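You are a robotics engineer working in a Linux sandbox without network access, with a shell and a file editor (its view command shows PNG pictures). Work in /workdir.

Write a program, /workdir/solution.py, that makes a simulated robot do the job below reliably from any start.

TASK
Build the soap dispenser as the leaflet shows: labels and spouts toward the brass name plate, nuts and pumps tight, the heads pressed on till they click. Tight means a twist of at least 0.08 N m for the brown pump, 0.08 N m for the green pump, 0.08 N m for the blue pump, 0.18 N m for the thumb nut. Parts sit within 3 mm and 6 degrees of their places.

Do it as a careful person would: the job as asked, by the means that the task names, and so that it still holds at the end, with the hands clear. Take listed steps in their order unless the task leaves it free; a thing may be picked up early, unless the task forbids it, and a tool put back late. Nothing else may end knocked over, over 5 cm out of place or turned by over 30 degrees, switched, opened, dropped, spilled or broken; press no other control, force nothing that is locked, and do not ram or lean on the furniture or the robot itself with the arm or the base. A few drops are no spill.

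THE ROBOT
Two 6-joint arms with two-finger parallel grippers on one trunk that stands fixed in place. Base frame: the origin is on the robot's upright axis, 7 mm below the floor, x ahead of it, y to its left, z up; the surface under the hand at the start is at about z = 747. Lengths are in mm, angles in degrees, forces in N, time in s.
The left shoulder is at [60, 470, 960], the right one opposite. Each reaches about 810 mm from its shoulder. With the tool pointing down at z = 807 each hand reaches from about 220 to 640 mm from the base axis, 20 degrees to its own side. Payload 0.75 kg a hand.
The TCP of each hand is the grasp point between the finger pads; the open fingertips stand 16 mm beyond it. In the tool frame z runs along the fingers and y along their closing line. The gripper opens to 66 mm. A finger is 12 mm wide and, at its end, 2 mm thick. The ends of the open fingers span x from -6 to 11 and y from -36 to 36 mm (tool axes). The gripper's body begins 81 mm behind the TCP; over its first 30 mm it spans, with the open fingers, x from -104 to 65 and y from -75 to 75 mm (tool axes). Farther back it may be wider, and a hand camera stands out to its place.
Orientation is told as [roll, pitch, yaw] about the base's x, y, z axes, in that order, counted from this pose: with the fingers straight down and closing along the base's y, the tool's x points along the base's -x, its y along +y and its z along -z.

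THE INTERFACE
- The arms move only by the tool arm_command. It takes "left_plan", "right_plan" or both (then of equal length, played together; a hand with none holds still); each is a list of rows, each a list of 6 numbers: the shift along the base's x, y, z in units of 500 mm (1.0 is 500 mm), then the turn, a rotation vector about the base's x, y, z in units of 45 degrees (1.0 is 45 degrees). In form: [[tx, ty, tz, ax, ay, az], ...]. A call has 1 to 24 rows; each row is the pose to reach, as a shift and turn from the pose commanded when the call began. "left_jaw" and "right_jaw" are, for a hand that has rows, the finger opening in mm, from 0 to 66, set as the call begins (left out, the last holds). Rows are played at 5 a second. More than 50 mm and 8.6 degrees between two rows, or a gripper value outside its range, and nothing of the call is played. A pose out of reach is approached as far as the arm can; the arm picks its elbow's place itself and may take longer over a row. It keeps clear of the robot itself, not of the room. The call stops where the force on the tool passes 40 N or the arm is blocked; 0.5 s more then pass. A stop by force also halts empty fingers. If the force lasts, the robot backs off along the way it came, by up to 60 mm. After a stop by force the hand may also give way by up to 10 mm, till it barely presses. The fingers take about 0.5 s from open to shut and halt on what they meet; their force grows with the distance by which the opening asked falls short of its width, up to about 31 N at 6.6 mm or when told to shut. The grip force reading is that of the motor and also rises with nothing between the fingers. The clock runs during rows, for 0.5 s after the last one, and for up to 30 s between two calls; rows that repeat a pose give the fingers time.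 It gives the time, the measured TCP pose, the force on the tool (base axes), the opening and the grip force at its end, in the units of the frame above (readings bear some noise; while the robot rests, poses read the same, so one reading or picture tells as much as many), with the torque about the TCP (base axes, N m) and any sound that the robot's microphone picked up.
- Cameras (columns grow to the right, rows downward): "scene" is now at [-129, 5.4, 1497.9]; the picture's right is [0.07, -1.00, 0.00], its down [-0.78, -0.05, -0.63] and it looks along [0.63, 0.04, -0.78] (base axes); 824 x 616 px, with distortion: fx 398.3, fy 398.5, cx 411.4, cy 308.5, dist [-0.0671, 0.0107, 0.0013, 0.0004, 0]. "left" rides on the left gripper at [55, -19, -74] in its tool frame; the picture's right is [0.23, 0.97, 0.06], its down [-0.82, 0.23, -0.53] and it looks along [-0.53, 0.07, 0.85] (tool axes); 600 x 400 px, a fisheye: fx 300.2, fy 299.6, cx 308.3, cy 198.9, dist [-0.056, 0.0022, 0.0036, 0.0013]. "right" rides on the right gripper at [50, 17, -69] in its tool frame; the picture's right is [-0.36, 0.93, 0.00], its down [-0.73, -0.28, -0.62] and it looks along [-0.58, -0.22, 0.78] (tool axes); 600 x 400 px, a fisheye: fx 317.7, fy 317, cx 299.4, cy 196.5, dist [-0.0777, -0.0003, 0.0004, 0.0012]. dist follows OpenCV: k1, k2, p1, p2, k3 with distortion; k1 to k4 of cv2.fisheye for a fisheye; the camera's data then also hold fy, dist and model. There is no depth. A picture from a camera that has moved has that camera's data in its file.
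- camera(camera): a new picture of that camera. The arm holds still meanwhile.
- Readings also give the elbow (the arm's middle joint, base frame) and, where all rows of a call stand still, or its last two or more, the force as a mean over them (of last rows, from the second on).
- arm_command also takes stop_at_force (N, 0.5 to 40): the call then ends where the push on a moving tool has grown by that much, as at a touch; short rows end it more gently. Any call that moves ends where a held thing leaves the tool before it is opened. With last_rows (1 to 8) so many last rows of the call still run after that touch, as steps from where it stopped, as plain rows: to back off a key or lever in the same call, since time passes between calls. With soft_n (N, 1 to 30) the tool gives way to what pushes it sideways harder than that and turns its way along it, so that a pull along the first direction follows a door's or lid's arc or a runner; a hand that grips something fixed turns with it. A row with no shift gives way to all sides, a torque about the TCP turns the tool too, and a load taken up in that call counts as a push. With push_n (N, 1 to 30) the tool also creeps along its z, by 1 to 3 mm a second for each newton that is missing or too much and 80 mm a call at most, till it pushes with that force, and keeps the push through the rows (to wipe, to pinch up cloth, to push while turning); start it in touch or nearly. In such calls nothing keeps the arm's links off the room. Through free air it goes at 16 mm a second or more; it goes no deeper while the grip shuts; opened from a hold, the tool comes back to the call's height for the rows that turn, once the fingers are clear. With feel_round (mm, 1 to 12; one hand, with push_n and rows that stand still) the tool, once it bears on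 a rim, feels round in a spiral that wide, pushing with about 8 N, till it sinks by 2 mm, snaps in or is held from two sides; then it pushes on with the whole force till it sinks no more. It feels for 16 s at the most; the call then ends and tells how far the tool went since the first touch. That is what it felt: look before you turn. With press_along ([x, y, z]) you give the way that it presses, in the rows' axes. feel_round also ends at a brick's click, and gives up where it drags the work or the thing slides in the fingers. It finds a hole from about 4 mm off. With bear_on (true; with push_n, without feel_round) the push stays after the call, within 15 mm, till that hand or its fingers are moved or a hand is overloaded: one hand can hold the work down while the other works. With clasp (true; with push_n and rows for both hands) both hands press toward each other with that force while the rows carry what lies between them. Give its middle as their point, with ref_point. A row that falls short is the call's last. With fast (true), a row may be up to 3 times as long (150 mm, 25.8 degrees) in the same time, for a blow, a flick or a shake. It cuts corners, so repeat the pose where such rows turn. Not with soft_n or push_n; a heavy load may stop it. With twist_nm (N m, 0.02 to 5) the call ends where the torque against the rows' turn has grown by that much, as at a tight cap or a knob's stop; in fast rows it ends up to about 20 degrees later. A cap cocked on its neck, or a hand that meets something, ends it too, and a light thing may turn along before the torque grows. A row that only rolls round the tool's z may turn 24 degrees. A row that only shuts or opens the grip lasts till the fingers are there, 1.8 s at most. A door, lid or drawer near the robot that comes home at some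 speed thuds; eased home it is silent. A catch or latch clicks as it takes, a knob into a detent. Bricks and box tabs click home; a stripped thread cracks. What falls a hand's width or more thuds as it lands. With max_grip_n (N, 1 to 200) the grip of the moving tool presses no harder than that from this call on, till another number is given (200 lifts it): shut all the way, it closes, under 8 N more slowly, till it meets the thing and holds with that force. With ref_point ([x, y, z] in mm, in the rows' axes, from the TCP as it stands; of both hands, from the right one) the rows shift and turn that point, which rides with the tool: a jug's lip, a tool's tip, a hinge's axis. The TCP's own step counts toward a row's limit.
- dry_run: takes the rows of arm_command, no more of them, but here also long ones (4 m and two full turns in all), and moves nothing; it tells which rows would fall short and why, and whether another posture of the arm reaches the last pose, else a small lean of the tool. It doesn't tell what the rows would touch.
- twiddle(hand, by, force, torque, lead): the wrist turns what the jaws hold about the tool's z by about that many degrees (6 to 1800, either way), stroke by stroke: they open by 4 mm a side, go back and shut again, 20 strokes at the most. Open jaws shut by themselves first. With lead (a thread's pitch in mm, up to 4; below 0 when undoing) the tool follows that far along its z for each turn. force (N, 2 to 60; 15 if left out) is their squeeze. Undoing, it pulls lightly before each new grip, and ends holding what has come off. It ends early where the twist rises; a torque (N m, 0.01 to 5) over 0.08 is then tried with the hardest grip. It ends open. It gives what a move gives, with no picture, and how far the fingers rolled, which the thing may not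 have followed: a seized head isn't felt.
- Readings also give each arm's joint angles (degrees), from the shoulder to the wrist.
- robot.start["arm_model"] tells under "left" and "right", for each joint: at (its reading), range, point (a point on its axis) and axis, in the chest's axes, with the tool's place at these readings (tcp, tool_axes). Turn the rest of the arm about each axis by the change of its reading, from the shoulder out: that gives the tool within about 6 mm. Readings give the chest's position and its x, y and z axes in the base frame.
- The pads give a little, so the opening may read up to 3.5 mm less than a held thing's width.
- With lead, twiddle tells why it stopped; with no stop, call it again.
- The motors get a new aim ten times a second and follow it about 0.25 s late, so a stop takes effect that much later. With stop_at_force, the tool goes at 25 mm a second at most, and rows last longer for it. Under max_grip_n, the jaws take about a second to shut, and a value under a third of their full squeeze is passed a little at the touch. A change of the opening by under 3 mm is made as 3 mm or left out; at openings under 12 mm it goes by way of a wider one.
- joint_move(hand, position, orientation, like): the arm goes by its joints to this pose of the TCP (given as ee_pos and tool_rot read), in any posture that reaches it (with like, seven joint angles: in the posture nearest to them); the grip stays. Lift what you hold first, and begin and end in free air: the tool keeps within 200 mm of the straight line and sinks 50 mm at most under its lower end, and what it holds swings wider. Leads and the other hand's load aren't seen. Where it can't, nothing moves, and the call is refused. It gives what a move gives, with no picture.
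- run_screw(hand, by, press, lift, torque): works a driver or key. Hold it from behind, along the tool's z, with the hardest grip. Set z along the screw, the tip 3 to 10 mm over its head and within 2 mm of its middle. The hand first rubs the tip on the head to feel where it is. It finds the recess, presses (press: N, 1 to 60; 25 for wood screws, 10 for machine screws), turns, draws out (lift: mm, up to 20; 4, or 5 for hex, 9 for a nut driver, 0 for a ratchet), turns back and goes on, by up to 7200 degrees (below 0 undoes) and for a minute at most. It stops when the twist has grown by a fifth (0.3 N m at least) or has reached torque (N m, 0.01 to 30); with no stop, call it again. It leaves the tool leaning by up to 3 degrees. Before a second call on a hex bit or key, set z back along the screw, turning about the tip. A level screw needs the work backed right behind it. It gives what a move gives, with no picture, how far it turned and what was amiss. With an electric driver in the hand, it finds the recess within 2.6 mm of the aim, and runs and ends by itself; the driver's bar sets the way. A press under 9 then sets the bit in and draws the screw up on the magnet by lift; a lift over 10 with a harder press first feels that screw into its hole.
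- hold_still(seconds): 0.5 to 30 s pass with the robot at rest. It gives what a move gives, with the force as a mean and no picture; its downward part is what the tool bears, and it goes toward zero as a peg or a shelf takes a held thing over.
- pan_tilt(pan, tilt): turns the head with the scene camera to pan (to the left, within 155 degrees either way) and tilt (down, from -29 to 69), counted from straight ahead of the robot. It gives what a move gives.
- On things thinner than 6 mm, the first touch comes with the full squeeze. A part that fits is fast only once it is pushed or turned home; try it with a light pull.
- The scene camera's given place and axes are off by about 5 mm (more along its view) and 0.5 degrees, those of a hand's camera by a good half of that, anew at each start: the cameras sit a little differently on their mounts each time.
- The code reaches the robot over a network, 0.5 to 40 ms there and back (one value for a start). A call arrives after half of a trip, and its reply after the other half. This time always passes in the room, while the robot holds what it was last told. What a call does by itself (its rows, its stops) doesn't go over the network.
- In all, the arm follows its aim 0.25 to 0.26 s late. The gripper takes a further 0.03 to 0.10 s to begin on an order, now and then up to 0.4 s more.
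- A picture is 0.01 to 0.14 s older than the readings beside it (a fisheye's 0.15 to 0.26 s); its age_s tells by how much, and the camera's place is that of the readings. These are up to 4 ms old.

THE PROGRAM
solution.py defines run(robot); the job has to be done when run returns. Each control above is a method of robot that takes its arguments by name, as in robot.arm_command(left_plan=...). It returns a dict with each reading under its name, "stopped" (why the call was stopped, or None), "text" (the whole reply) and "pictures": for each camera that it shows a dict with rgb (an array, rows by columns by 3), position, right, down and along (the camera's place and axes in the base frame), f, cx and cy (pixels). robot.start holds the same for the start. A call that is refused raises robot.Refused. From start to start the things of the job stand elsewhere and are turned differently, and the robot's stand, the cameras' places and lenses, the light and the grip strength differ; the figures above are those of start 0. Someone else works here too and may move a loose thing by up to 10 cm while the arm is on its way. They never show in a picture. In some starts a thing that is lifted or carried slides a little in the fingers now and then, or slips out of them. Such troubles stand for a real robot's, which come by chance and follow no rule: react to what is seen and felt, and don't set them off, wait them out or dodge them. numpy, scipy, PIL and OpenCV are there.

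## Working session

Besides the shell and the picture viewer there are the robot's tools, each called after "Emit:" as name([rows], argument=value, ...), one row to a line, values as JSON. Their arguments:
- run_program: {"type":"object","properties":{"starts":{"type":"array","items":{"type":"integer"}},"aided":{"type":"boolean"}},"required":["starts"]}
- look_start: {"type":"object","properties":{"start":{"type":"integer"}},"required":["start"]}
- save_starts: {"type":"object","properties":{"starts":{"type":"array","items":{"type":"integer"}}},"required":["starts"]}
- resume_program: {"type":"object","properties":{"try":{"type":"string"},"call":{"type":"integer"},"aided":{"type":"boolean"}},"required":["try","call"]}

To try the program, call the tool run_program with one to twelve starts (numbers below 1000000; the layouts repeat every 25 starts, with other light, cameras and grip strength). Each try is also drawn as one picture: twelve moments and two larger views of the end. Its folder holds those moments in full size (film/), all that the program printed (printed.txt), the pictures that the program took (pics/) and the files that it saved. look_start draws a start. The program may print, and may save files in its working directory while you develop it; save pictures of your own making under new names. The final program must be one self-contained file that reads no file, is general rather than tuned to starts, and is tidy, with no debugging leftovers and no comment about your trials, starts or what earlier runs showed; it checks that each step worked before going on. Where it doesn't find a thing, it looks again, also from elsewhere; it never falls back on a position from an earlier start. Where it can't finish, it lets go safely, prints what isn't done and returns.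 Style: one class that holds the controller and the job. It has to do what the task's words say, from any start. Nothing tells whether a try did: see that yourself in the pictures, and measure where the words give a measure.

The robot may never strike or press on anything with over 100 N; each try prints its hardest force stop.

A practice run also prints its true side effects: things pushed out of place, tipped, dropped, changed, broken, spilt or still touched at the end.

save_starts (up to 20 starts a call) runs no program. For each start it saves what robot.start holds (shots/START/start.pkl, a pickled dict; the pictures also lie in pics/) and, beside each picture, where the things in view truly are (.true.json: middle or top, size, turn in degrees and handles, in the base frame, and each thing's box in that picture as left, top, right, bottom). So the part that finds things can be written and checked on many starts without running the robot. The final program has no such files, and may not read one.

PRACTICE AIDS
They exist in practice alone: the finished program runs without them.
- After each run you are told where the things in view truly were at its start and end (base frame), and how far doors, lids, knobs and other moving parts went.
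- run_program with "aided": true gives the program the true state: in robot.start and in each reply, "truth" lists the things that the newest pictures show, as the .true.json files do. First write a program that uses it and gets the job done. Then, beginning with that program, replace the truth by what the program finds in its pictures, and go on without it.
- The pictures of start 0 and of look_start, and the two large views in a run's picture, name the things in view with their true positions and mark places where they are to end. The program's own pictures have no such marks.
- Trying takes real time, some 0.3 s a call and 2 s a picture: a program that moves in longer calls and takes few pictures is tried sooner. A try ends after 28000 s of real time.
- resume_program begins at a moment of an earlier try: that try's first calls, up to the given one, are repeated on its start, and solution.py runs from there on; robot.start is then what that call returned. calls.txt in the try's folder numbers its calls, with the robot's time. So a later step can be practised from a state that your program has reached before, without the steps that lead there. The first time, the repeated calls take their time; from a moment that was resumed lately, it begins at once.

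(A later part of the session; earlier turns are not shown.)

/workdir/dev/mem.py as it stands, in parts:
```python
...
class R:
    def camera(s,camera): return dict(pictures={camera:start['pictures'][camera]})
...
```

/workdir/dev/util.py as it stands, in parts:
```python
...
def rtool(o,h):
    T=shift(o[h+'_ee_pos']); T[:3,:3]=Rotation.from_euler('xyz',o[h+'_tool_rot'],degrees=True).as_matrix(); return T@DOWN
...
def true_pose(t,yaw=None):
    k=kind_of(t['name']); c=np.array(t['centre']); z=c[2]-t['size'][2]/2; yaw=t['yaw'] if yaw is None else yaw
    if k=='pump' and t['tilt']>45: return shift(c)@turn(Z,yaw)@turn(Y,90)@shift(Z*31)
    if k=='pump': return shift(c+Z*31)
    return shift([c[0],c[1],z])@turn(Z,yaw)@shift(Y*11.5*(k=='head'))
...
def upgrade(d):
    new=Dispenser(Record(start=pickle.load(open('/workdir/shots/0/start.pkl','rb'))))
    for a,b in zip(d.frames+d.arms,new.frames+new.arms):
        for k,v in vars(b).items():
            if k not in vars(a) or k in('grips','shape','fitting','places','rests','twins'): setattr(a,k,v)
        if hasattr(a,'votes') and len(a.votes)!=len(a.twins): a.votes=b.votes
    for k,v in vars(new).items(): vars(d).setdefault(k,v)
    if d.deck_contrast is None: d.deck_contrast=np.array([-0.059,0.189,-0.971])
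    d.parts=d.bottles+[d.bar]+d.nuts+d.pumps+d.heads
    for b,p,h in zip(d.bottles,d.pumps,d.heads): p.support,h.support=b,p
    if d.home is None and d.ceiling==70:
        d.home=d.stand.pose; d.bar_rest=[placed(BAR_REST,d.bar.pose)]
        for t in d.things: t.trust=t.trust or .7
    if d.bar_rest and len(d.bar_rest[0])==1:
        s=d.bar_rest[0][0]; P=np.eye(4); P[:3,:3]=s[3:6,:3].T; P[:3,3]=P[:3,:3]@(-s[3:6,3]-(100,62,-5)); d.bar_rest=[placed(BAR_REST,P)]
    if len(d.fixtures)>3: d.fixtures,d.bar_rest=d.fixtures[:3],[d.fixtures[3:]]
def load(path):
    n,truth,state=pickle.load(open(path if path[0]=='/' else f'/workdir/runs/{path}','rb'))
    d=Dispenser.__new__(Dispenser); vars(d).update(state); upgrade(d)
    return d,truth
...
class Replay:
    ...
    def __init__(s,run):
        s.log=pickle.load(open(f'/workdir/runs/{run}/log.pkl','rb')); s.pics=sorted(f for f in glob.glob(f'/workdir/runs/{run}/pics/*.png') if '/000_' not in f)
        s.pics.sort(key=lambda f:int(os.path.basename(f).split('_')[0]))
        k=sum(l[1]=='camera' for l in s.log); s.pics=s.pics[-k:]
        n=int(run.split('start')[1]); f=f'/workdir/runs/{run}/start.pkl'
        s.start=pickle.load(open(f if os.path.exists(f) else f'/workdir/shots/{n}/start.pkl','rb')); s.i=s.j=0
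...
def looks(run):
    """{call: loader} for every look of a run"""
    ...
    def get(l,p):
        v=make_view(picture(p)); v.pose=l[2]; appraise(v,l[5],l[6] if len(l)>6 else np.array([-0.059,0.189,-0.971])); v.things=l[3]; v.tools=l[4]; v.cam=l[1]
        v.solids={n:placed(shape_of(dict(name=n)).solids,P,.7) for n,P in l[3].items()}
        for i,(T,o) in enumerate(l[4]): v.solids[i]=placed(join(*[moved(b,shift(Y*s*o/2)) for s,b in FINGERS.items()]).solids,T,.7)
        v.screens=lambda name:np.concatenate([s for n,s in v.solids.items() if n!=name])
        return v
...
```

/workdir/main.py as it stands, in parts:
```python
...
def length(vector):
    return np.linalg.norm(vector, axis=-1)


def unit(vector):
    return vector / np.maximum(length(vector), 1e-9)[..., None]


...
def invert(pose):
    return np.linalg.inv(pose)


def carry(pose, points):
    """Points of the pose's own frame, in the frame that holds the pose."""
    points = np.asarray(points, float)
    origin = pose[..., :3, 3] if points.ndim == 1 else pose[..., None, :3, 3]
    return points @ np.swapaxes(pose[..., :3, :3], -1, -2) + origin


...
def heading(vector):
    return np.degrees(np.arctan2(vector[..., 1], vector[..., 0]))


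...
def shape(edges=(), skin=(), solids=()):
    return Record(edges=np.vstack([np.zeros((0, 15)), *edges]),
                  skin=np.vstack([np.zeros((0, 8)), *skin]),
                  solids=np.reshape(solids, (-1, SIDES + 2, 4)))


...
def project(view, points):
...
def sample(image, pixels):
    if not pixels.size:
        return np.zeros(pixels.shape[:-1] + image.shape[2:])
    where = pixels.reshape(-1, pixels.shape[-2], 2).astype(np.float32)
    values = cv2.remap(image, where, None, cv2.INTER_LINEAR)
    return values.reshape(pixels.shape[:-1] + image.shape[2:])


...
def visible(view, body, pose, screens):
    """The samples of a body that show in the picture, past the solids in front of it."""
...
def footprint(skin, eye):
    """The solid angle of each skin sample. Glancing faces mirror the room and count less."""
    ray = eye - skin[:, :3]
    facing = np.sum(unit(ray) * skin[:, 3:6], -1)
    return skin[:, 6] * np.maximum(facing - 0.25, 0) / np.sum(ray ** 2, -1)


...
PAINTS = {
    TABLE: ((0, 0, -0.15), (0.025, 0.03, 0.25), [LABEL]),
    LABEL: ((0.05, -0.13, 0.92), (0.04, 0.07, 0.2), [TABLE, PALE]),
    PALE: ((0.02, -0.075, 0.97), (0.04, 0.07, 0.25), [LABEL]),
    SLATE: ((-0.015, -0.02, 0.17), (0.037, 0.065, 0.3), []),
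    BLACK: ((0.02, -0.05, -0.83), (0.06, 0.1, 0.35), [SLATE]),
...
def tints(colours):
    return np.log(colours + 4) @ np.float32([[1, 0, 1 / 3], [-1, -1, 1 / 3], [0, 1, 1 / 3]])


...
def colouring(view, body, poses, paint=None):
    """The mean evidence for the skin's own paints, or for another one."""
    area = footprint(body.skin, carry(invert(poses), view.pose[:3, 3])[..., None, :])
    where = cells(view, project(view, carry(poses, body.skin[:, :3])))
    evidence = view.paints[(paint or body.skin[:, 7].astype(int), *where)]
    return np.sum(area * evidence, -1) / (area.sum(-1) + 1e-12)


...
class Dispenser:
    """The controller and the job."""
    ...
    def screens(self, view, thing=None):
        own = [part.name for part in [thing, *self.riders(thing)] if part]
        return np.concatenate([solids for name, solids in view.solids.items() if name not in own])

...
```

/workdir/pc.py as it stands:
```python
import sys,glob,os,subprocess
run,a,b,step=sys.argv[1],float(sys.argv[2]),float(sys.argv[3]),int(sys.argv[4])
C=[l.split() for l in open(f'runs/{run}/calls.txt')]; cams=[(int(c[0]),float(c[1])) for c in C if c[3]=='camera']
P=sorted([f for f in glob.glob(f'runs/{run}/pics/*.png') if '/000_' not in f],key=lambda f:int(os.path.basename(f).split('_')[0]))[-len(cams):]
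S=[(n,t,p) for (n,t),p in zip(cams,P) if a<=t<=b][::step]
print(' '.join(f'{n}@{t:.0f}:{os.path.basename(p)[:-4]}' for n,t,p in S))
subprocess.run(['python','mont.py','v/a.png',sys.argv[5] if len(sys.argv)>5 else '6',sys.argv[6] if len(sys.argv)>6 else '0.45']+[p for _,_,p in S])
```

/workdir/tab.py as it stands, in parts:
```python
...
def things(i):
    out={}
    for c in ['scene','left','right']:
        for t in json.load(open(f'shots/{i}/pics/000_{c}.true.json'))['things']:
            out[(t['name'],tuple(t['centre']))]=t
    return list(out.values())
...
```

View /workdir/v/a.png

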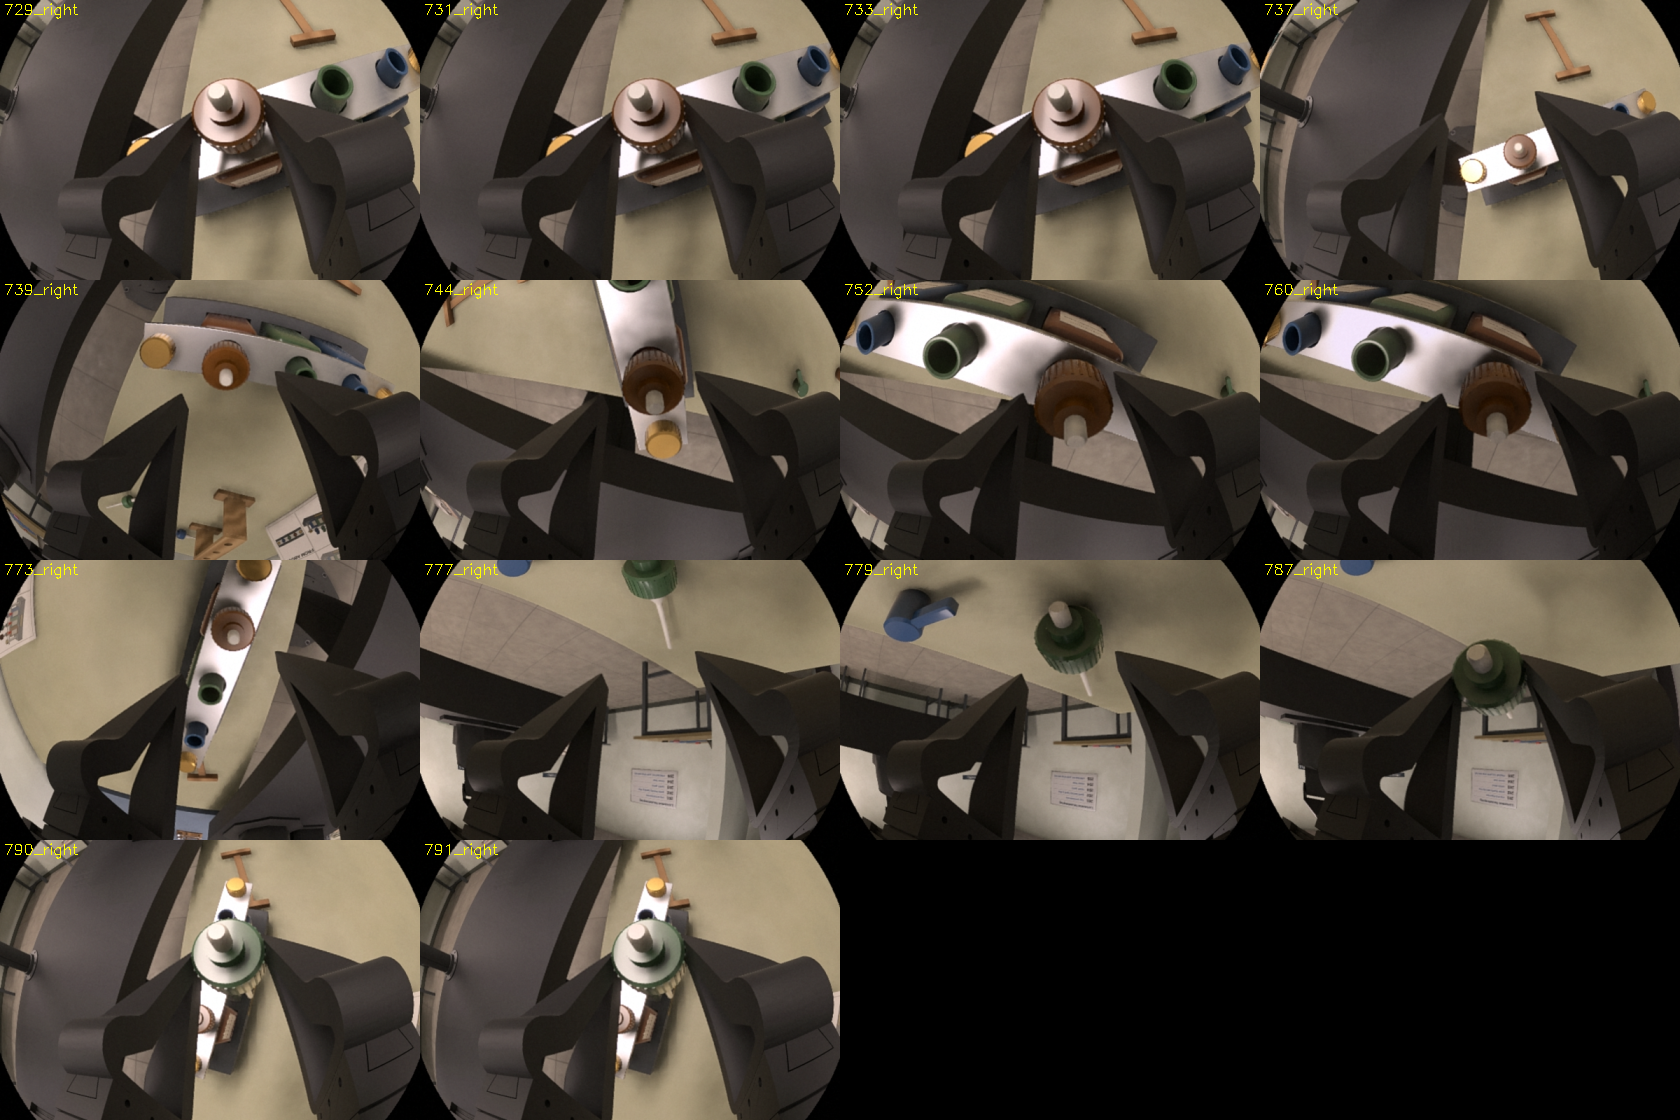

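```bash
cd /workdir; sed -n 1,135p src/55_seeing.py; grep -n "def jolt" -A10 src/*.py;  grep -n "def whole" -A10 src/*.py; grep -n "def riders" -A6 src/*.py; grep -n "GOOD_FIT =\|POOR_FIT =\|SURE =" src/*.py
```

```text
    # Seeing

    def snap(self, arm):
        """A new picture from an arm's camera, or from the scene camera if there is no arm."""
        name = arm.name if arm else "scene"
        view = make_view(self.robot.camera(camera=name)["pictures"][name])
        view.arm, view.given = arm, view.pose
        self.aim(view)
        self.screen(view)
        camera = arm.camera if arm else self.scene
        spots = grid(range(230, 720, 14), range(-520, 520, 14), [self.table.pose[2, 3]])
        spots = spots[inside(view, project(view, spots))]
        spots = spots[~hidden(self.screens(view), view.pose[:3, 3], spots)]
        if len(spots) > 40 or camera.tint is None:
            tint = tints(sample(view.image, project(view, spots)))
            camera.tint = np.median(tint[tint[:, 2] >= np.percentile(tint[:, 2], 40)], 0)
        if not arm:
            spots = grid(range(-50, 150, 14), range(-250, 250, 14), [self.deck_top])
            tint = tints(sample(view.image, project(view, spots)))
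            self.deck_contrast = np.median(tint, 0) - camera.tint
        appraise(view, camera.tint, self.deck_contrast)
        return view

    def aim(self, view):
        arm = view.arm
        view.pose = self.tool(arm) @ arm.camera.pose if arm else view.given @ self.scene.pose

    def screen(self, view):
        for arm in self.arms:
            arm.fingers.shape = join(*[moved(body, shift(Y * side * self.opening(arm) / 2))
                                       for side, body in FINGERS.items()])
        view.solids = {thing.name: self.solids(thing, 0.7)
                       for thing in self.known() + [arm.fingers for arm in self.arms]}
        view.solids["deck"] = self.deck

    def screens(self, view, thing=None):
        own = [part.name for part in [thing, *self.riders(thing)] if part]
        return np.concatenate([solids for name, solids in view.solids.items() if name not in own])

    def sensitivity(self, view, thing):
        """The step of a thing against the camera, for each error in the estimate."""
        matrix, arm, pivot = np.zeros((6, len(self.covariance))), view.arm, self.pose(thing)[:3, 3]
        matrix[:, thing.slot] = leverage(self.parent(thing), thing.pose, pivot)
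        if thing.mounted:
            matrix[:, self.base.slot] = leverage(ROOM, self.base.pose, pivot)
        if not arm:
            matrix[:, self.scene.slot] = -leverage(view.given, self.scene.pose, pivot)
            return matrix
        tool = self.tool(arm)
        matrix[:, arm.camera.slot] = -leverage(tool, arm.camera.pose, pivot)
        if not thing.hand:
            joints = arm.joints + arm.bias
            lever = leverage(arm.root.pose, forward(joints)[2], pivot)
            matrix[:, arm.slot] = -lever @ jacobian(joints)
            matrix[:, arm.root.slot] = -leverage(ROOM, arm.root.pose, pivot)
            matrix[:, arm.slack.slot] = -leverage(tool, arm.slack.pose, pivot)
        return matrix

    def look(self, arm=None):
        """Takes a picture, follows the known things in it and seeks those that are missing."""
        view = self.snap(arm)
        if arm and not arm.load and self.opening(arm) > 15:
            self.follow(view, arm.fingers, FINGER_FIT)
        sizes = {}
        for thing in self.known():
            thing.fit = 0
            if thing.hand in (None, arm) and without([thing], self.swaying()):
                part = visible(view, thing.shape, self.pose(thing), self.screens(view, thing))
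                sizes[thing.name] = extent(view, part, self.pose(thing))
        for thing in sorted(self.known(), key=lambda thing: -sizes.get(thing.name, 0)):
            if sizes.get(thing.name, 0) > 8:
                self.judge(view, thing, self.follow(view, thing))
        for thing in self.things:
            if doubtful := self.doubtful(thing):
                self.seek(view, thing)
            thing.views = thing.views[:5] if thing.upset and doubtful else []
        cells = carry(self.table.pose, self.cells)
        quality = sight(view, self.screens(view), cells, Z)
        self.unseen *= 1 - 0.9 * quality
        self.bare += quality * sample(view.paints[TABLE], project(view, cells))
        self.note("look", view)
        return view

    def follow(self, view, thing, needed=GOOD_FIT):
        """Fits a thing near where it is expected. A good fit goes into the estimate."""
        def search(samples, reach, lead):
            play = matrix[:, thing.slot] @ self.freedom(thing, reach).T
            wider, samples = doubt + play @ play.T + 0.7 ** 2 * np.eye(6), thinned(samples, 120)
            jitter = np.linalg.cholesky(wider).T
            seeds = nudge(pose, self.random.normal(0, 1.2, (400, 6)) @ jitter)
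            best = climb(lambda poses: likeness(view, samples, thing.paint, poses), seeds,
                         jitter / 2, self.random)
            other = fit_edges(view, body, best, pose, wider, screens, 0.7 * held)
            return other if other.fit > sighting.fit + lead else sighting

        pose, body, screens = self.pose(thing), self.whole(thing), self.screens(view, thing)
        matrix, held = self.sensitivity(view, thing), bool(view.arm) and thing is view.arm.load
        doubt = matrix @ self.covariance @ matrix.T + 0.4 ** 2 * np.eye(6)
        sighting = fit_edges(view, body, pose, pose, doubt, screens, 0.7 * held)
        if thing is self.bar and not (thing.hand or thing.mounted):
            for start in pose @ shift(np.outer(POCKETS[::2], X)):  # its holes look alike
                rival = fit_edges(view, body, start, start, doubt, screens)
                if rival.worth > max(sighting.worth, GOOD_FIT) and rival.fit > sighting.fit + 0.08:
                    sighting = rival
        scale = view.focal[0] / length(pose[:3, 3] - view.pose[:3, 3])
        blur = np.sqrt(np.trace(doubt[:3, :3]))
        if len(sighting.part.edges) and (sighting.fit < 0.65 or blur * scale > 6):
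            sighting = search(sighting.part, 1, 0.025 if held else 0.05)
            if sighting.fit < 0.45 and not thing.mounted and (scale > 1.5 or thing is self.base):
                sighting = search(body if held else sighting.part, 6, 0.12)
        sighting.fit *= sighting.share > 0.2 or length(gap(sighting.pose, pose)) < 4
        sighting.fit **= 0.55 if held else 1  # a load is out of focus and in the shade
        if sighting.fit > needed:
            if not held or self.changed(view, sighting):
                self.absorb(view, thing, sighting)
        elif (blur > 11 or scale < 0.5 or grazing(view, pose[:3, 3])
              or colouring(view, sighting.part, pose, BLACK) > -0.5):
            sighting.share = 0
        return sighting

    def changed(self, view, sighting):
        """Whether a hand's load shows in a new place. The same sight twice tells nothing more."""
        arm, edges = view.arm, sighting.part.edges
        if arm.sighted is not None:
            _, pixels, normals, weights = trace(view, edges, sighting.pose)
            before = trace(view, edges, view.pose @ arm.sighted)[1]
            offsets = np.sum((pixels - before) * normals, -1)
            if np.average(offsets ** 2, weights=weights) < 1.9 ** 2:
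                return False
            self.note("slid", arm.load, np.average(offsets ** 2, weights=weights) ** 0.5)
            self.loosen(arm.load, self.freedom(arm.load) / 2)
        arm.sighted = invert(view.pose) @ sighting.pose
        return True

    def absorb(self, view, thing, sighting):
src/50_state.py:145:    def jolt(self, size):
src/50_state.py-146-        """Allows for the base and its parts having shifted under the hand."""
src/50_state.py-147-        self.loosen(self.base, (size, size, 0, 0, 0, size / 2))
src/50_state.py-148-        for part in self.riders(self.base):
src/50_state.py-149-            self.loosen(part, self.freedom(part) * (0.5, 0.5, 0, 0, 0, 0.3))
src/50_state.py-150-
src/50_state.py-151-    def assume(self, thing, pose, sigma, hand=None, under=None):
src/50_state.py-152-        """Starts the estimate of a thing afresh: in a hand, on the table or on the base."""
src/50_state.py-153-        thing.pose, thing.hand, thing.found, thing.mounted = pose, hand, True, under is self.base
src/50_state.py-154-        link = np.eye(len(self.covariance))
src/50_state.py-155-        link[thing.slot] = 0
src/50_state.py:121:    def whole(self, thing):
src/50_state.py-122-        return join(thing.shape, *[moved(part.shape, part.pose) for part in self.riders(thing)])
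src/50_state.py-123-
src/50_state.py-124-    def known(self):
src/50_state.py-125-        return [thing for thing in self.things if thing.found]
src/50_state.py-126-
src/50_state.py-127-    def loosen(self, frame, sigma):
src/50_state.py-128-        """Adds doubt about a frame: along each of its axes, or along each of some steps."""
src/50_state.py-129-        steps = sigma if np.ndim(sigma) == 2 else np.diag(sigma)
src/50_state.py-130-        self.covariance[np.ix_(frame.slot, frame.slot)] += steps.T @ steps
src/50_state.py-131-
src/50_state.py:116:    def riders(self, thing):
src/50_state.py-117-        """The parts that are done and make one body with a thing."""
src/50_state.py-118-        done = [part for part in self.parts if part.done]
src/50_state.py-119-        return without(done, self.swaying()) if thing is self.base else []
src/50_state.py-120-
src/50_state.py-121-    def whole(self, thing):
src/50_state.py-122-        return join(thing.shape, *[moved(part.shape, part.pose) for part in self.riders(thing)])
src/50_state.py:6:SURE, GOOD_FIT, POOR_FIT = 0.6, 0.5, 0.3
```

```bash
cd /workdir && python pc.py 061_start240 1368 1640 1 6 0.42; sed -n 204,250p src/70_handling.py
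```

```text
891@1369:950_left 893@1375:953_left 898@1381:958_left 905@1389:965_left 907@1392:967_left 917@1403:977_left 920@1410:980_left 924@1414:984_left 935@1426:995_left 938@1433:998_left 939@1434:999_left 941@1437:1001_left 943@1440:1003_left 945@1443:1005_left 946@1444:1006_left 948@1447:1009_left 950@1450:1011_left 952@1453:1013_left 954@1456:1015_left 956@1458:1017_left 958@1461:1019_left 960@1464:1021_left 961@1465:1022_left 963@1467:1024_left 965@1469:1026_left 969@1475:1030_left 971@1479:1032_left 974@1483:1035_left 983@1495:1044_left 985@1501:1046_left 987@1506:1048_left 989@1509:1050_left 991@1514:1052_left 993@1518:1054_left 995@1521:1056_left 997@1526:1059_left 999@1533:1061_left 1004@1538:1066_left 1014@1550:1076_left 1017@1557:1079_left 1019@1560:1081_left 1021@1563:1083_left 1023@1566:1085_left 1025@1570:1087_left 1026@1571:1088_left 1028@1574:1090_left 1030@1578:1092_left 1034@1584:1096_left 1038@1595:1100_left 1046@1606:1108_left 1048@1611:1111_left 1050@1614:1113_left 1057@1623:1120_left 1060@1631:1123_left 1063@1635:1126_left 1065@1638:1128_left 1067@1640:1130_left
    def grasp(self, thing, move):
        """Closes a hand on a thing, and tells the thing's pose in it."""
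        arm, grip, shifts, planned = move.arm, move.grip, move.way_in.shifts, self.pose(thing)
        self.note("move", thing, arm, move.cost, move.goal[:3, 3], grip.width,
                  slant(-(planned @ grip.pose)[:3, 2]), shifts[-1])
        arm.grip = grip
        self.travel(arm, self.solve(arm, shift(shifts[-1]) @ planned @ grip.pose), grip.jaw)
        self.confirm(arm, thing, planned)
        path = self.solve(arm, shift(shifts) @ self.pose(thing) @ grip.pose)
        if self.room(arm, path, self.balls(arm), self.obstacles(thing)[1:]).min() < -4:
            raise RuntimeError(f"something has come in the way to the {thing.name}")
        if length(shifts[-1] * (1, 1, 0)) > 60:
            self.swing(arm, through([arm.joints, path[-2]]))
        self.settle(arm, shift(shifts[2]) @ self.pose(thing) @ grip.pose, 2)
        self.confirm(arm, thing, planned)
        self.settle(arm, self.pose(thing) @ grip.pose, 1.0, 8)
        held = invert(self.tool(arm)) @ self.pose(thing)
        self.shut(arm, thing)
        self.note("gripped", thing, self.opening(arm), gap(held, invert(grip.pose)))
        return shift(-Y * carry(held @ grip.pose, 11 * Z)) @ held

    def pick(self, thing, move):
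        arm, threaded = move.arm, thing is self.bar and thing.mounted
        self.assume(thing, self.grasp(thing, move), (0.8, 0.3, 0.8, 0.7, 1, 0.7), hand=arm)
        arm.load, arm.sighted, start = thing, None, self.tool(arm)
        if threaded:
            self.draw_back(arm, thing.fitting.gates[0])
        for offset in move.way_in.shifts[[-1] if threaded else [1, -2, -1]]:
            self.glide(arm, shift(offset) @ start, 12)
        self.look(arm)

    def holding(self, arm, pose):
        """The tool pose that brings the arm's load to this pose."""
        return pose @ invert(arm.load.pose)

    def release(self, arm, pose, sigma, under):
        thing, arm.load = arm.load, None
        thing.upset = int(under is self.table and thing.upset > 0)
        self.assume(thing, pose, sigma, under=under)
        self.let_go(arm)

    def let_go(self, arm):
        self.jaw(arm, arm.grip.jaw)
        self.retreat(arm)
        self.look(arm)

    def relay(self, thing, move):
```

View /workdir/v/a.png

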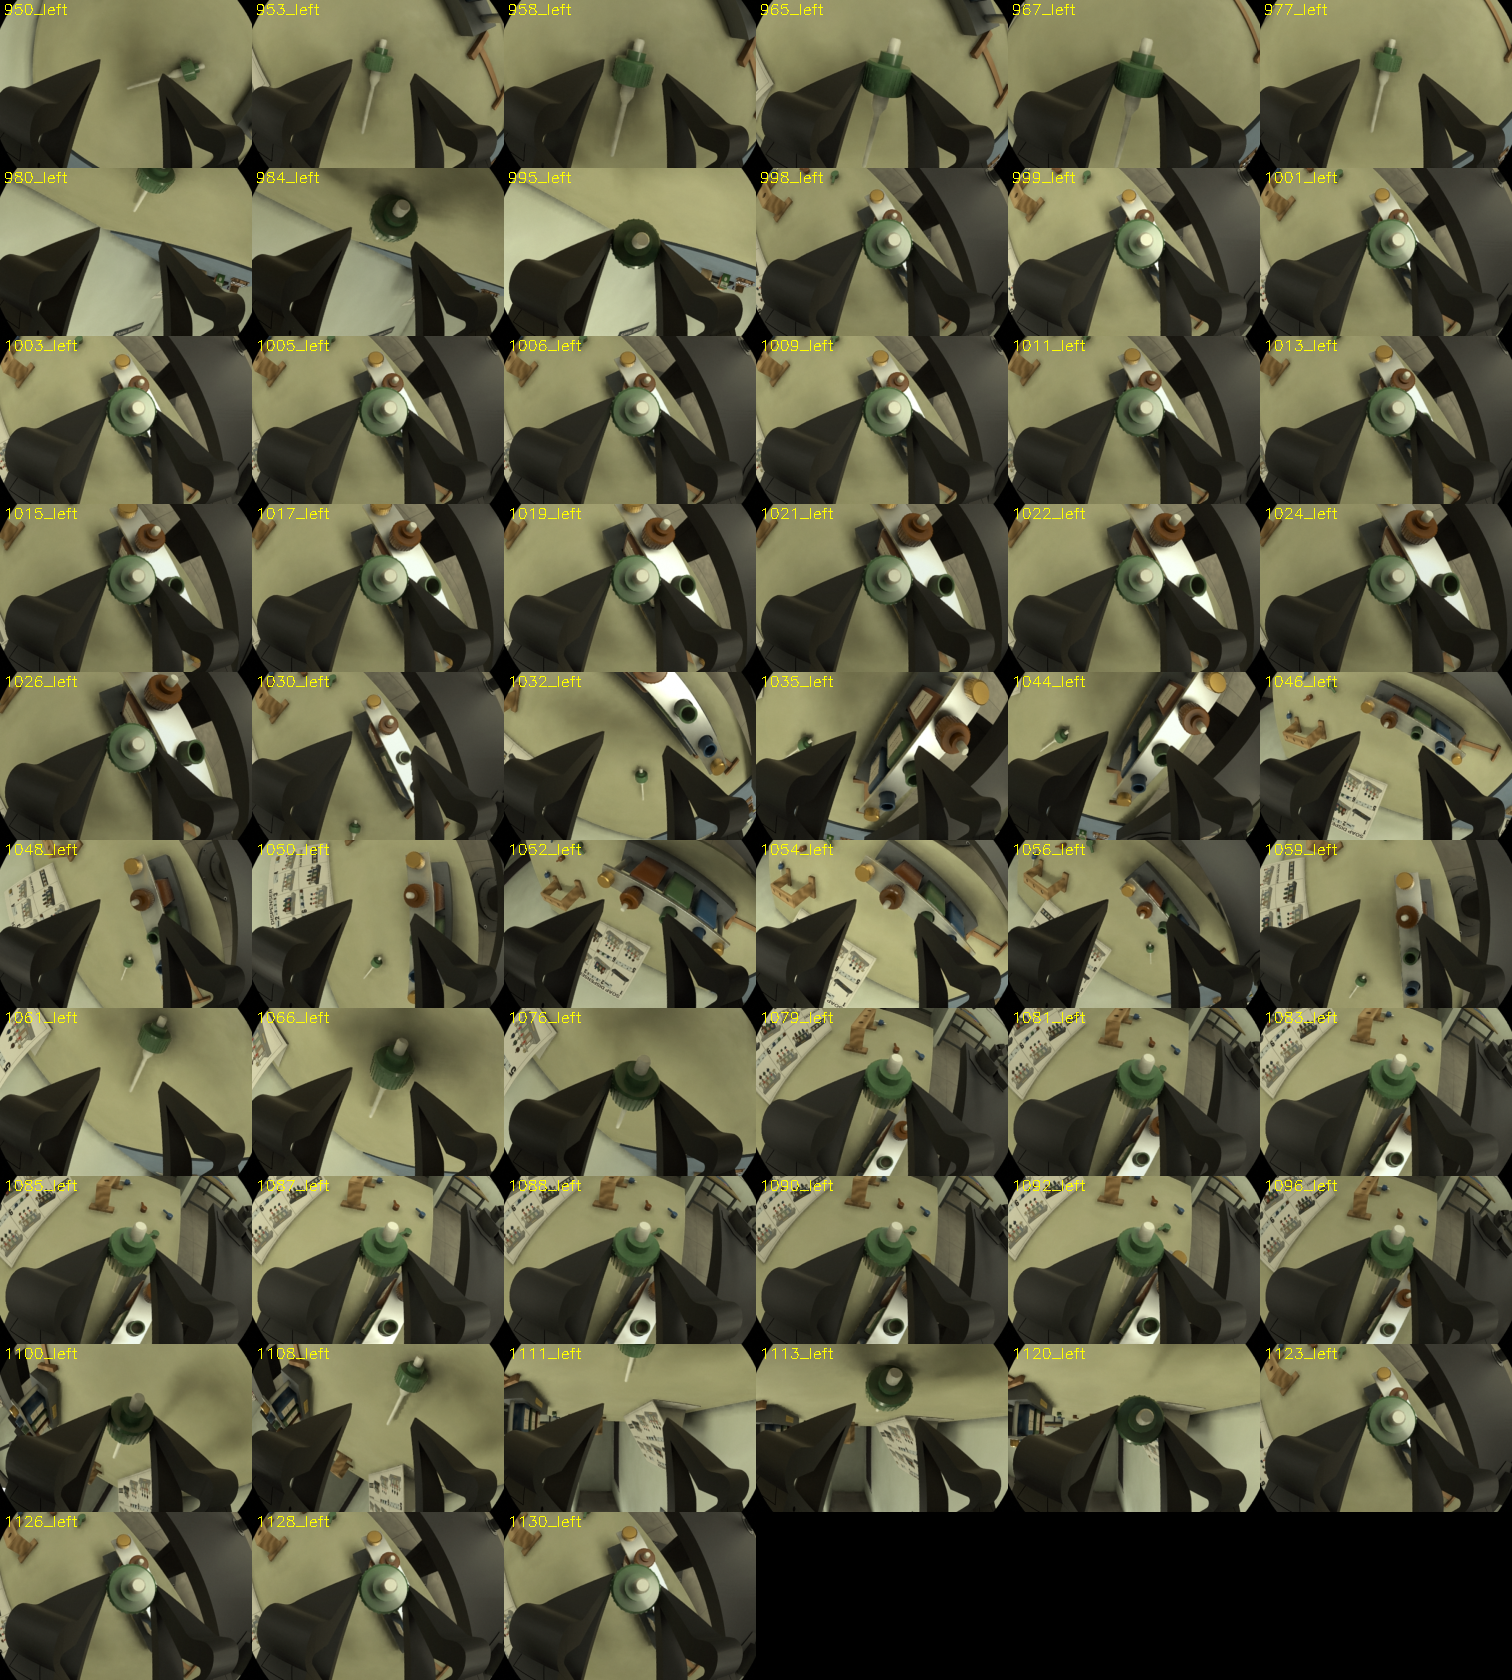

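```bash
cd /workdir && export OMP_NUM_THREADS=1 && cat > dev/t94.py <<'E'
from util import *
runs=sorted(p.split('/')[-2] for r in ('049','053','055','057','058','060') for p in glob.glob(f'/workdir/runs/{r}_*/looks.pkl'))[int(sys.argv[1])::2]
R=[]
for run in runs:
    try: log={l[0]:l[3] for l in pickle.load(open(f'/workdir/runs/{run}/log.pkl','rb'))}; L=looks(run)
    except Exception as e: print(run,e); continue
    end=[int(l[1:l.index(']')]) for l in open(f'/workdir/runs/{run}/dev.txt') if 'BEGIN lock' in l]
    d=Dispenser(Record(start=pickle.load(open('/workdir/shots/0/start.pkl','rb'))))
    for n in L:
        if end and n>end[0]: break
        T={u['name']:u for u in log[n].get('truth',[]) if 'bottle' in u['name']}
        if not T: continue
        v=L[n]()
        for b in d.bottles:
            if b.name not in T or b.name not in v.things or T[b.name]['tilt']>20: continue
            P=v.things[b.name]; u=T[b.name]
            if length(P[:3,3]-true_pose(u)[:3,3])>22: continue
            for tw in b.twins:
                pose=P@tw; e=(heading(pose[:3,0])-u['yaw']+180)%360-180
                if abs((e+45)%90-45)>6: break
                skin=b.shape.skin
                face=skin[skin[:,3:6]@unit(skin[skin[:,7]==b.mark,3:6].sum(0))>.99]
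                face=visible(v,shape(skin=[face],solids=b.shape.solids),pose,v.screens(b.name)).skin
                mark,around=face[face[:,7]==b.mark],face[face[:,7]==b.paint]
                if len(mark)<np.sum(skin[:,7]==b.mark)/2 or len(around)<6: continue
                seen=[np.median(tints(sample(v.image,project(v,carry(pose,p[:,:3])))),0) for p in (mark,around)]
                ex=np.subtract(PAINTS[b.mark][0],PAINTS[b.paint][0])*(1,1,0)
                eye=carry(invert(pose),v.pose[:3,3])
                R.append((run,n,v.cam,b.name[:2],round(e/90)%4,np.mean(np.sum(unit(eye-mark[:,:3])*mark[:,3:6],1)),footprint(mark,eye).sum()*v.focal.prod(),(seen[0]-seen[1])@ex/(ex@ex),colouring(v,shape(skin=[mark]),pose),length(eye-mark[:,:3].mean(0))))
    pickle.dump(R,open(f'/tmp/marks{sys.argv[1]}.pkl','wb')); print(run,len(R),flush=True)
E
cd dev; (python t94.py 0 >/tmp/m0.txt 2>&1 &) ; (python t94.py 1 >/tmp/m1.txt 2>&1 &); sleep 45; cat /tmp/m0.txt /tmp/m1.txt; cd ..; grep -n "STROKE =" src/*.py; grep -n "jaw=" src/40_hand.py
cat > solution.py <<'E'
import numpy as np
from scipy.spatial.transform import Rotation
def run(robot):
    def show(o,w):
        print(w,{k[6:]:o[k] for k in o if k.startswith('right_') and 'elbow' not in k},o.get('stopped'))
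        c=robot.camera(camera='scene'); robot.camera(camera='right')
        print('   ',[(t['name'],t['centre'],t['yaw'],t.get('tilt')) for t in c.get('truth',[]) if t['name'] in('dispenser base','brown pump','brown bottle')])
    o=robot.start; print(o.get('text','')[:600]); show(o,'after stroke')
    o=robot.arm_command(right_plan=[[0.]*6]*3,right_jaw=48.); show(o,'opened')
    z=-Rotation.from_euler('xyz',o['right_tool_rot'],degrees=True).as_matrix()[:,2]
    for i in range(5):
        o=robot.arm_command(right_plan=[[0,0,0,*(-z*22*k/45)] for k in (1,2,3)]); show(o,f'back{i}')
E
```

```text
049_start140 57
049_start142 129
049_start141 81
51:    return [Record(pose=pose, width=width, jaw=min(width + play, 66), leeway=leeway, final=final,
```

Emit:
resume_program(try="061_start240", call=694, aided=true)

```text
start 240: the program ran to its end; ended at 1076 s after 20 calls; force stops 0; side effects: ds plate is still touched; picture: runs/062_start240/film.png
truly, at the start (base frame, mm): dispenser base middle [521.0, -6.0, 801.0], turned 39.0 degrees; brown bottle middle [509.0, 308.0, 801.0], turned 26.0 degrees; green bottle middle [558.0, 166.0, 801.0], turned -127.0 degrees; blue bottle middle [624.0, 336.0, 801.0], turned -12.0 degrees; lock bar middle [331.0, 279.0, 757.0], turned -41.0 degrees; brown pump middle [609.0, -171.0, 756.0], turned -33.0 degrees; brown pump head middle [463.0, -314.0, 750.0], turned 38.0 degrees; green pump middle [406.0, -449.0, 756.0], turned -105.0 degrees; green pump head middle [377.0, -200.0, 750.0], turned 152.0 degrees; blue pump middle [648.0, -439.0, 755.0], turned -79.0 degrees; blue pump head middle [367.0, -350.0, 750.0], turned 72.0 degrees; thumb nut middle [585.0, -471.0, 748.0], turned -152.0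 degrees; thumb nut middle [305.0, 84.0, 748.0], turned 147.0 degrees; bar rest middle [334.0, 274.0, 747.0], turned -60.0 degrees; pump stand middle [611.0, -294.0, 795.0], turned -70.0 degrees
truly, at the end (base frame, mm): dispenser base middle [375.0, 59.0, 801.0], turned 34.0 degrees; brown bottle middle [324.0, 24.0, 813.0], turned 32.0 degrees; green bottle middle [375.0, 58.0, 813.0], turned 33.0 degrees; blue bottle middle [426.0, 93.0, 813.0], turned 34.0 degrees; lock bar middle [375.0, 60.0, 850.0], turned -146.0 degrees; brown pump middle [324.0, 24.0, 833.0], turned -20.0 degrees; brown pump head middle [463.0, -314.0, 750.0], turned 38.0 degrees; green pump middle [406.0, -449.0, 756.0], turned -105.0 degrees; green pump head middle [377.0, -200.0, 750.0], turned 152.0 degrees; blue pump middle [648.0, -439.0, 756.0], turned -79.0 degrees; blue pump head middle [367.0, -350.0, 750.0], turned 72.0 degrees; thumb nut middle [471.0, 124.0, 861.0], turned -100.0 degrees; thumb nut middle [279.0, -7.0, 861.0], turned 74.0 degrees; bar rest middle [334.0, 274.0, 747.0], turned -61.0 degrees; pump stand middle [611.0, -294.0, 795.0], turned -70.0 degrees
.0, 59.0, 801.0], 34.0, 0), ('brown bottle', [324.0, 23.0, 813.0], 32.0, 1), ('brown pump', [324.0, 23.0, 833.0], -20.0, 1)]
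opened {'ee_pos': [323.9, 19.5, 882.9], 'tool_rot': [-1.7, 0.0, -96.8], 'force': [2.0, 5.1, 1.3], 'mean force': [0.77, 2.06, 0.6], 'wrist_torque': [-0.27, 0.06, 0.02], 'opening': 47.8, 'grasp_force': 0.1, 'joint angles': [61.1, 47.2, 0.0, 50.0, 1.6, 83.4, 157.7]} None
    [('dispenser base', [375.0, 59.0, 801.0], 34.0, 0), ('brown bottle', [324.0, 24.0, 813.0], 32.0, 0), ('brown pump', [324.0, 24.0, 833.0], -20.0, 0)]
back0 {'ee_pos': [320.7, 18.9, 880.7], 'tool_rot': [-1.3, 2.1, -31.0], 'force': [-6.6, -11.1, -0.9], 'wrist_torque': [0.14, -0.18, 0.04], 'opening': 47.8, 'grasp_force': 0.0, 'joint angles': [61.1, 47.3, 0.0, 50.2, 2.2, 83.7, 91.8]} None
    [('dispenser base', [375.0, 59.0, 801.0], 34.0, 0), ('brown bottle', [324.0, 24.0, 813.0], 32.0, 0), ('brown pump', [324.0, 24.0, 833.0], -20.0, 0)]
back1 {'ee_pos': [321.4, 17.6, 879.5], 'tool_rot': [1.0, 2.8, 34.7], 'force': [-7.3, -12.6, -0.8], 'wrist_torque': [0.19, 0.0, -0.02], 'opening': 47.8, 'grasp_force': 0.0, 'joint angles': [61.0, 48.0, 0.0, 49.3, 2.1, 84.9, 26.1]} None
    [('dispenser base', [375.0, 59.0, 801.0], 34.0, 0), ('brown bottle', [324.0, 24.0, 813.0], 32.0, 0), ('brown pump', [324.0, 24.0, 833.0], -20.0, 0)]
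back2 {'ee_pos': [323.3, 17.9, 880.0], 'tool_rot': [2.7, 0.8, 100.5], 'force': [-7.3, -13.9, -0.8], 'wrist_torque': [0.23, 0.01, -0.02], 'opening': 47.8, 'grasp_force': 0.0, 'joint angles': [61.1, 48.6, 0.0, 47.9, 1.6, 85.8, -39.6]} None
    [('dispenser base', [375.0, 59.0, 801.0], 34.0, 0), ('brown bottle', [324.0, 24.0, 813.0], 32.0, 0), ('brown pump', [324.0, 24.0, 833.0], -20.0, 0)]
back3 {'ee_pos': [323.8, 18.9, 878.0], 'tool_rot': [1.8, -1.7, 166.5], 'force': [2.4, 6.5, 2.3], 'wrist_torque': [-0.14, 0.14, -0.03], 'opening': 47.8, 'grasp_force': 0.0, 'joint angles': [61.2, 48.9, 0.0, 47.8, 1.1, 85.5, -105.4]} None
    [('dispenser base', [375.0, 59.0, 801.0], 34.0, 0), ('brown bottle', [324.0, 24.0, 813.0], 32.0, 0), ('brown pump', [324.0, 24.0, 833.0], -20.0, 0)]
back4 {'ee_pos': [323.7, 18.3, 871.8], 'tool_rot': [-0.7, -1.9, -127.7], 'force': [8.5, 15.1, 2.4], 'wrist_torque': [-0.08, 0.11, -0.02], 'opening': 47.8, 'grasp_force': 0.0, 'joint angles': [61.3, 48.5, 0.0, 49.7, 1.0, 83.5, -171.2]} None
    [('dispenser base', [375.0, 59.0, 801.0], 34.0, 0), ('brown bottle', [324.0, 24.0, 813.0], 32.0, 0), ('brown pump', [324.0, 24.0, 833.0], -20.0, 0)]
```

```bash
cd /workdir; ls runs/062_start240/film; head -22 runs/062_start240/printed.txt | cut -c1-400; grep -n "STROKE" src/[1-7]*.py src/80*.py | head -3; sed -n 1,57p src/60_moving.py; tail -n2 /tmp/m0.txt /tmp/m1.txt; cd dev; python - <<'E'
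from util import *
R='/workdir/runs/061_start240/pics/'
def cam(f):
    p=json.load(open(f)); T=np.eye(4); T[:3,0],T[:3,1],T[:3,2],T[:3,3]=p['right'],p['down'],p['along'],p['position']; return T
F=sorted(glob.glob('/workdir/runs/062_start240/pics/*right.json'),key=lambda f:int(os.path.basename(f).split('_')[0]))
o={'right_ee_pos':[323.7, 18.3, 871.8],'right_tool_rot':[-0.7, -1.9, -127.7]}
M=invert(cam(F[-1]))@rtool(o,'right')
for n in (739,744,752,760,773):
    T=cam(R+f'{n}_right.json')@M; print(n,T[:3,3],T[:3,2],heading(T[:3,0]))
E
```

```text
00_0s.png
01_66s.png
02_111s.png
03_177s.png
04_246s.png
05_380s.png
06_519s.png
07_754s.png
08_886s.png
09_1068s.png
10_1072s.png
11_1076s.png
t: 1068.2
left_ee_pos: [258.9, 520.6, 1056.9]
left_tool_rot: [-0.6, 0.0, 0.1]
left_force: [6.0, 1.4, 3.2]
left_wrist_torque: [0.08, -0.08, -0.04]
left_opening: 39.6
left_grasp_force: 0.0
left_joint angles: [-14.8, -29.2, 0.0, 118.1, 0.6, 91.3, -14.7]
left_elbow: [-31.1, 446.1, 1251.0]
right_ee_pos: [323.9, 18.8, 882.2]
right_tool_rot: [-1.6, -0.2, -96.8]
right_force: [-5.6, -13.0, -0.3]
right_wrist_torque: [0.25, -0.17, 0.03]
right_opening: 29.8
right_grasp_force: 33.2
right_joint angles: [61.1, 47.2, 0.0, 50.2, 1.4, 83.3, 157.7]
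right_elbow: [185.9, -242.1, 1120.1]
right joints allow a turn a
after stroke {'ee_pos': [323.9, 18.8, 882.2], 'tool_rot': [-1.6, -0.2, -96.8], 'force': [-5.6, -13.0, -0.3], 'wrist_torque': [0.25, -0.17, 0.03], 'opening': 29.8, 'grasp_force': 33.2, 'joint angles': [61.1, 47.2, 0.0, 50.2, 1.4, 83.3, 157.7]} None
    [('dispenser base', [375.0, 59.0, 801.0], 34.0, 0), ('brown bottle', [324.0, 23.0, 813.0], 32.0, 1), ('brown pump', [324.0, 23.0, 833.0], -20.0, 1)]
opened {'ee_pos': [323.9, 19.5, 882.9], 'tool_rot': [-1.7, 0.0, -96.8], 'force': [2.0, 5.1, 1.3], 'mean force': [0.77, 2.06, 0.6], 'wrist_torque': [-0.27, 0.06, 0.02], 'opening': 47.8, 'grasp_force': 0.1, 'joint angles': [61.1, 47.2, 0.0, 50.0, 1.6, 83.4, 157.7]} None
    [('dispenser base', [375.0, 59.0, 801.0], 34.0, 0), ('brown bottle', [324.0, 24.0, 813.0], 32.0, 0), ('brown pump', [324.0, 24.0, 833.0], -20.0, 0)]
src/50_state.py:5:CELL, RANGE, STROKE, GYRATION, HOVER = 15, 260, 158, 81, 6
src/80_job.py:286:            self.roll(arm, -STROKE)
src/80_job.py:294:            stopped = twist > 0.12 or self.roll(arm, STROKE, 14, fitting.pitch, twist_nm=0.1)

    # Moving. Paths are lists of joint angles as the arm reads them.

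    def solve(self, arm, poses):
        return inverse(invert(arm.root.pose) @ poses @ invert(arm.slack.pose)) - arm.bias

    def obstacles(self, *but):
        """The solids of the room and of the things in it. The table's top comes first.

        The bar's low rest is only known roughly, and gets a wide berth unless that leads nowhere.
        """
        things = [self.solids(thing) for thing in without(self.known(), but) if not thing.hand]
        return np.concatenate([placed(TABLE_TOP, self.table.pose), self.fixtures, *things,
                               *self.bar_rest * (self.mishaps < 3)])

    def balls(self, arm, jaw=0):
        """The balls of a hand and its load."""
        load = hull(arm.load, arm.load.pose) if arm.load else np.zeros((0, 4))
        return np.r_[hand_balls(max(jaw, self.opening(arm))), load]

    def room(self, arm, path, balls, solids):
        """The free distance round the forearm and the hand's balls, at each posture."""
        elbow, wrist, tool = forward(path + arm.bias)
        forearm = carry(arm.root.pose, np.linspace(wrist, elbow, 5, axis=-2))
        points = np.concatenate([carry(arm.root.pose @ tool, balls[:, :3]), forearm], -2)
        return np.min(clearance(solids, points) - np.r_[balls[:, 3], [40] * 5], -1)

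    def band(self, arm, joints):
        return friction(joints)[0] * arm.stiction

    def play(self, arm, path, jaw=None, force=None, **options):
        """Runs a path and tells whether it was stopped.

        The rows aim past each joint's dead band, and past its give under the force.
        """
        start, lag, plan = commanded(arm.joints, arm.lag), arm.lag, [np.zeros(6)]
        for before, joints in zip([arm.joints, *path], path):
            band = self.band(arm, joints)
            moves = abs(joints - before) > 0.02
            lag = np.where(moves, np.sign(joints - before) * band, np.clip(lag, -band, band))
            if force is not None:
                lag = give(joints, force)
            step = gap(commanded(joints, lag), start)
            count = int(max(length((step - plan[-1]).reshape(2, 3)) / (47, 8.1))) + 1
            plan += list(np.linspace(plan[-1], step, count + 1)[1:])
        if jaw is not None:
            options[f"{arm.name}_jaw"] = float(jaw)
        return self.send(arm, plan[1:], path[-1] + lag, **options)

    def send(self, arm, steps, aim, **options):
        """Plays steps from the commanded pose, which end with the joints aimed at these angles."""
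        plan = np.array([*steps[:23], steps[:24][-1]]) / np.repeat([500, 45], 3)
        reply = self.call("arm_command", **{f"{arm.name}_plan": plan.tolist()}, **options)
        stopped = bool(reply["stopped"]) or "out of reach" in reply["text"] or len(steps) > 24
        arm.lag = -friction(arm.joints)[1] * bool(reply["stopped"]) if stopped else aim - arm.joints
        return stopped

==> /tmp/m0.txt <==
049_start140 57
049_start142 129

==> /tmp/m1.txt <==
060_start221 1747
060_start223 1799
739 [324.02  23.17 944.77] [-0.04  0.01 -1.  ] 148.38328288102792
744 [322.34  20.55 907.83] [-0.03  0.   -1.  ] 38.3704686661624
752 [322.67  17.1  879.66] [-0.04 -0.01 -1.  ] 38.65241802908179
760 [324.35  20.3  883.46] [-0.03 -0.   -1.  ] 38.772153883495314
773 [325.38  24.58 955.2 ] [-0.02  0.01 -1.  ] -56.45406988383403
```

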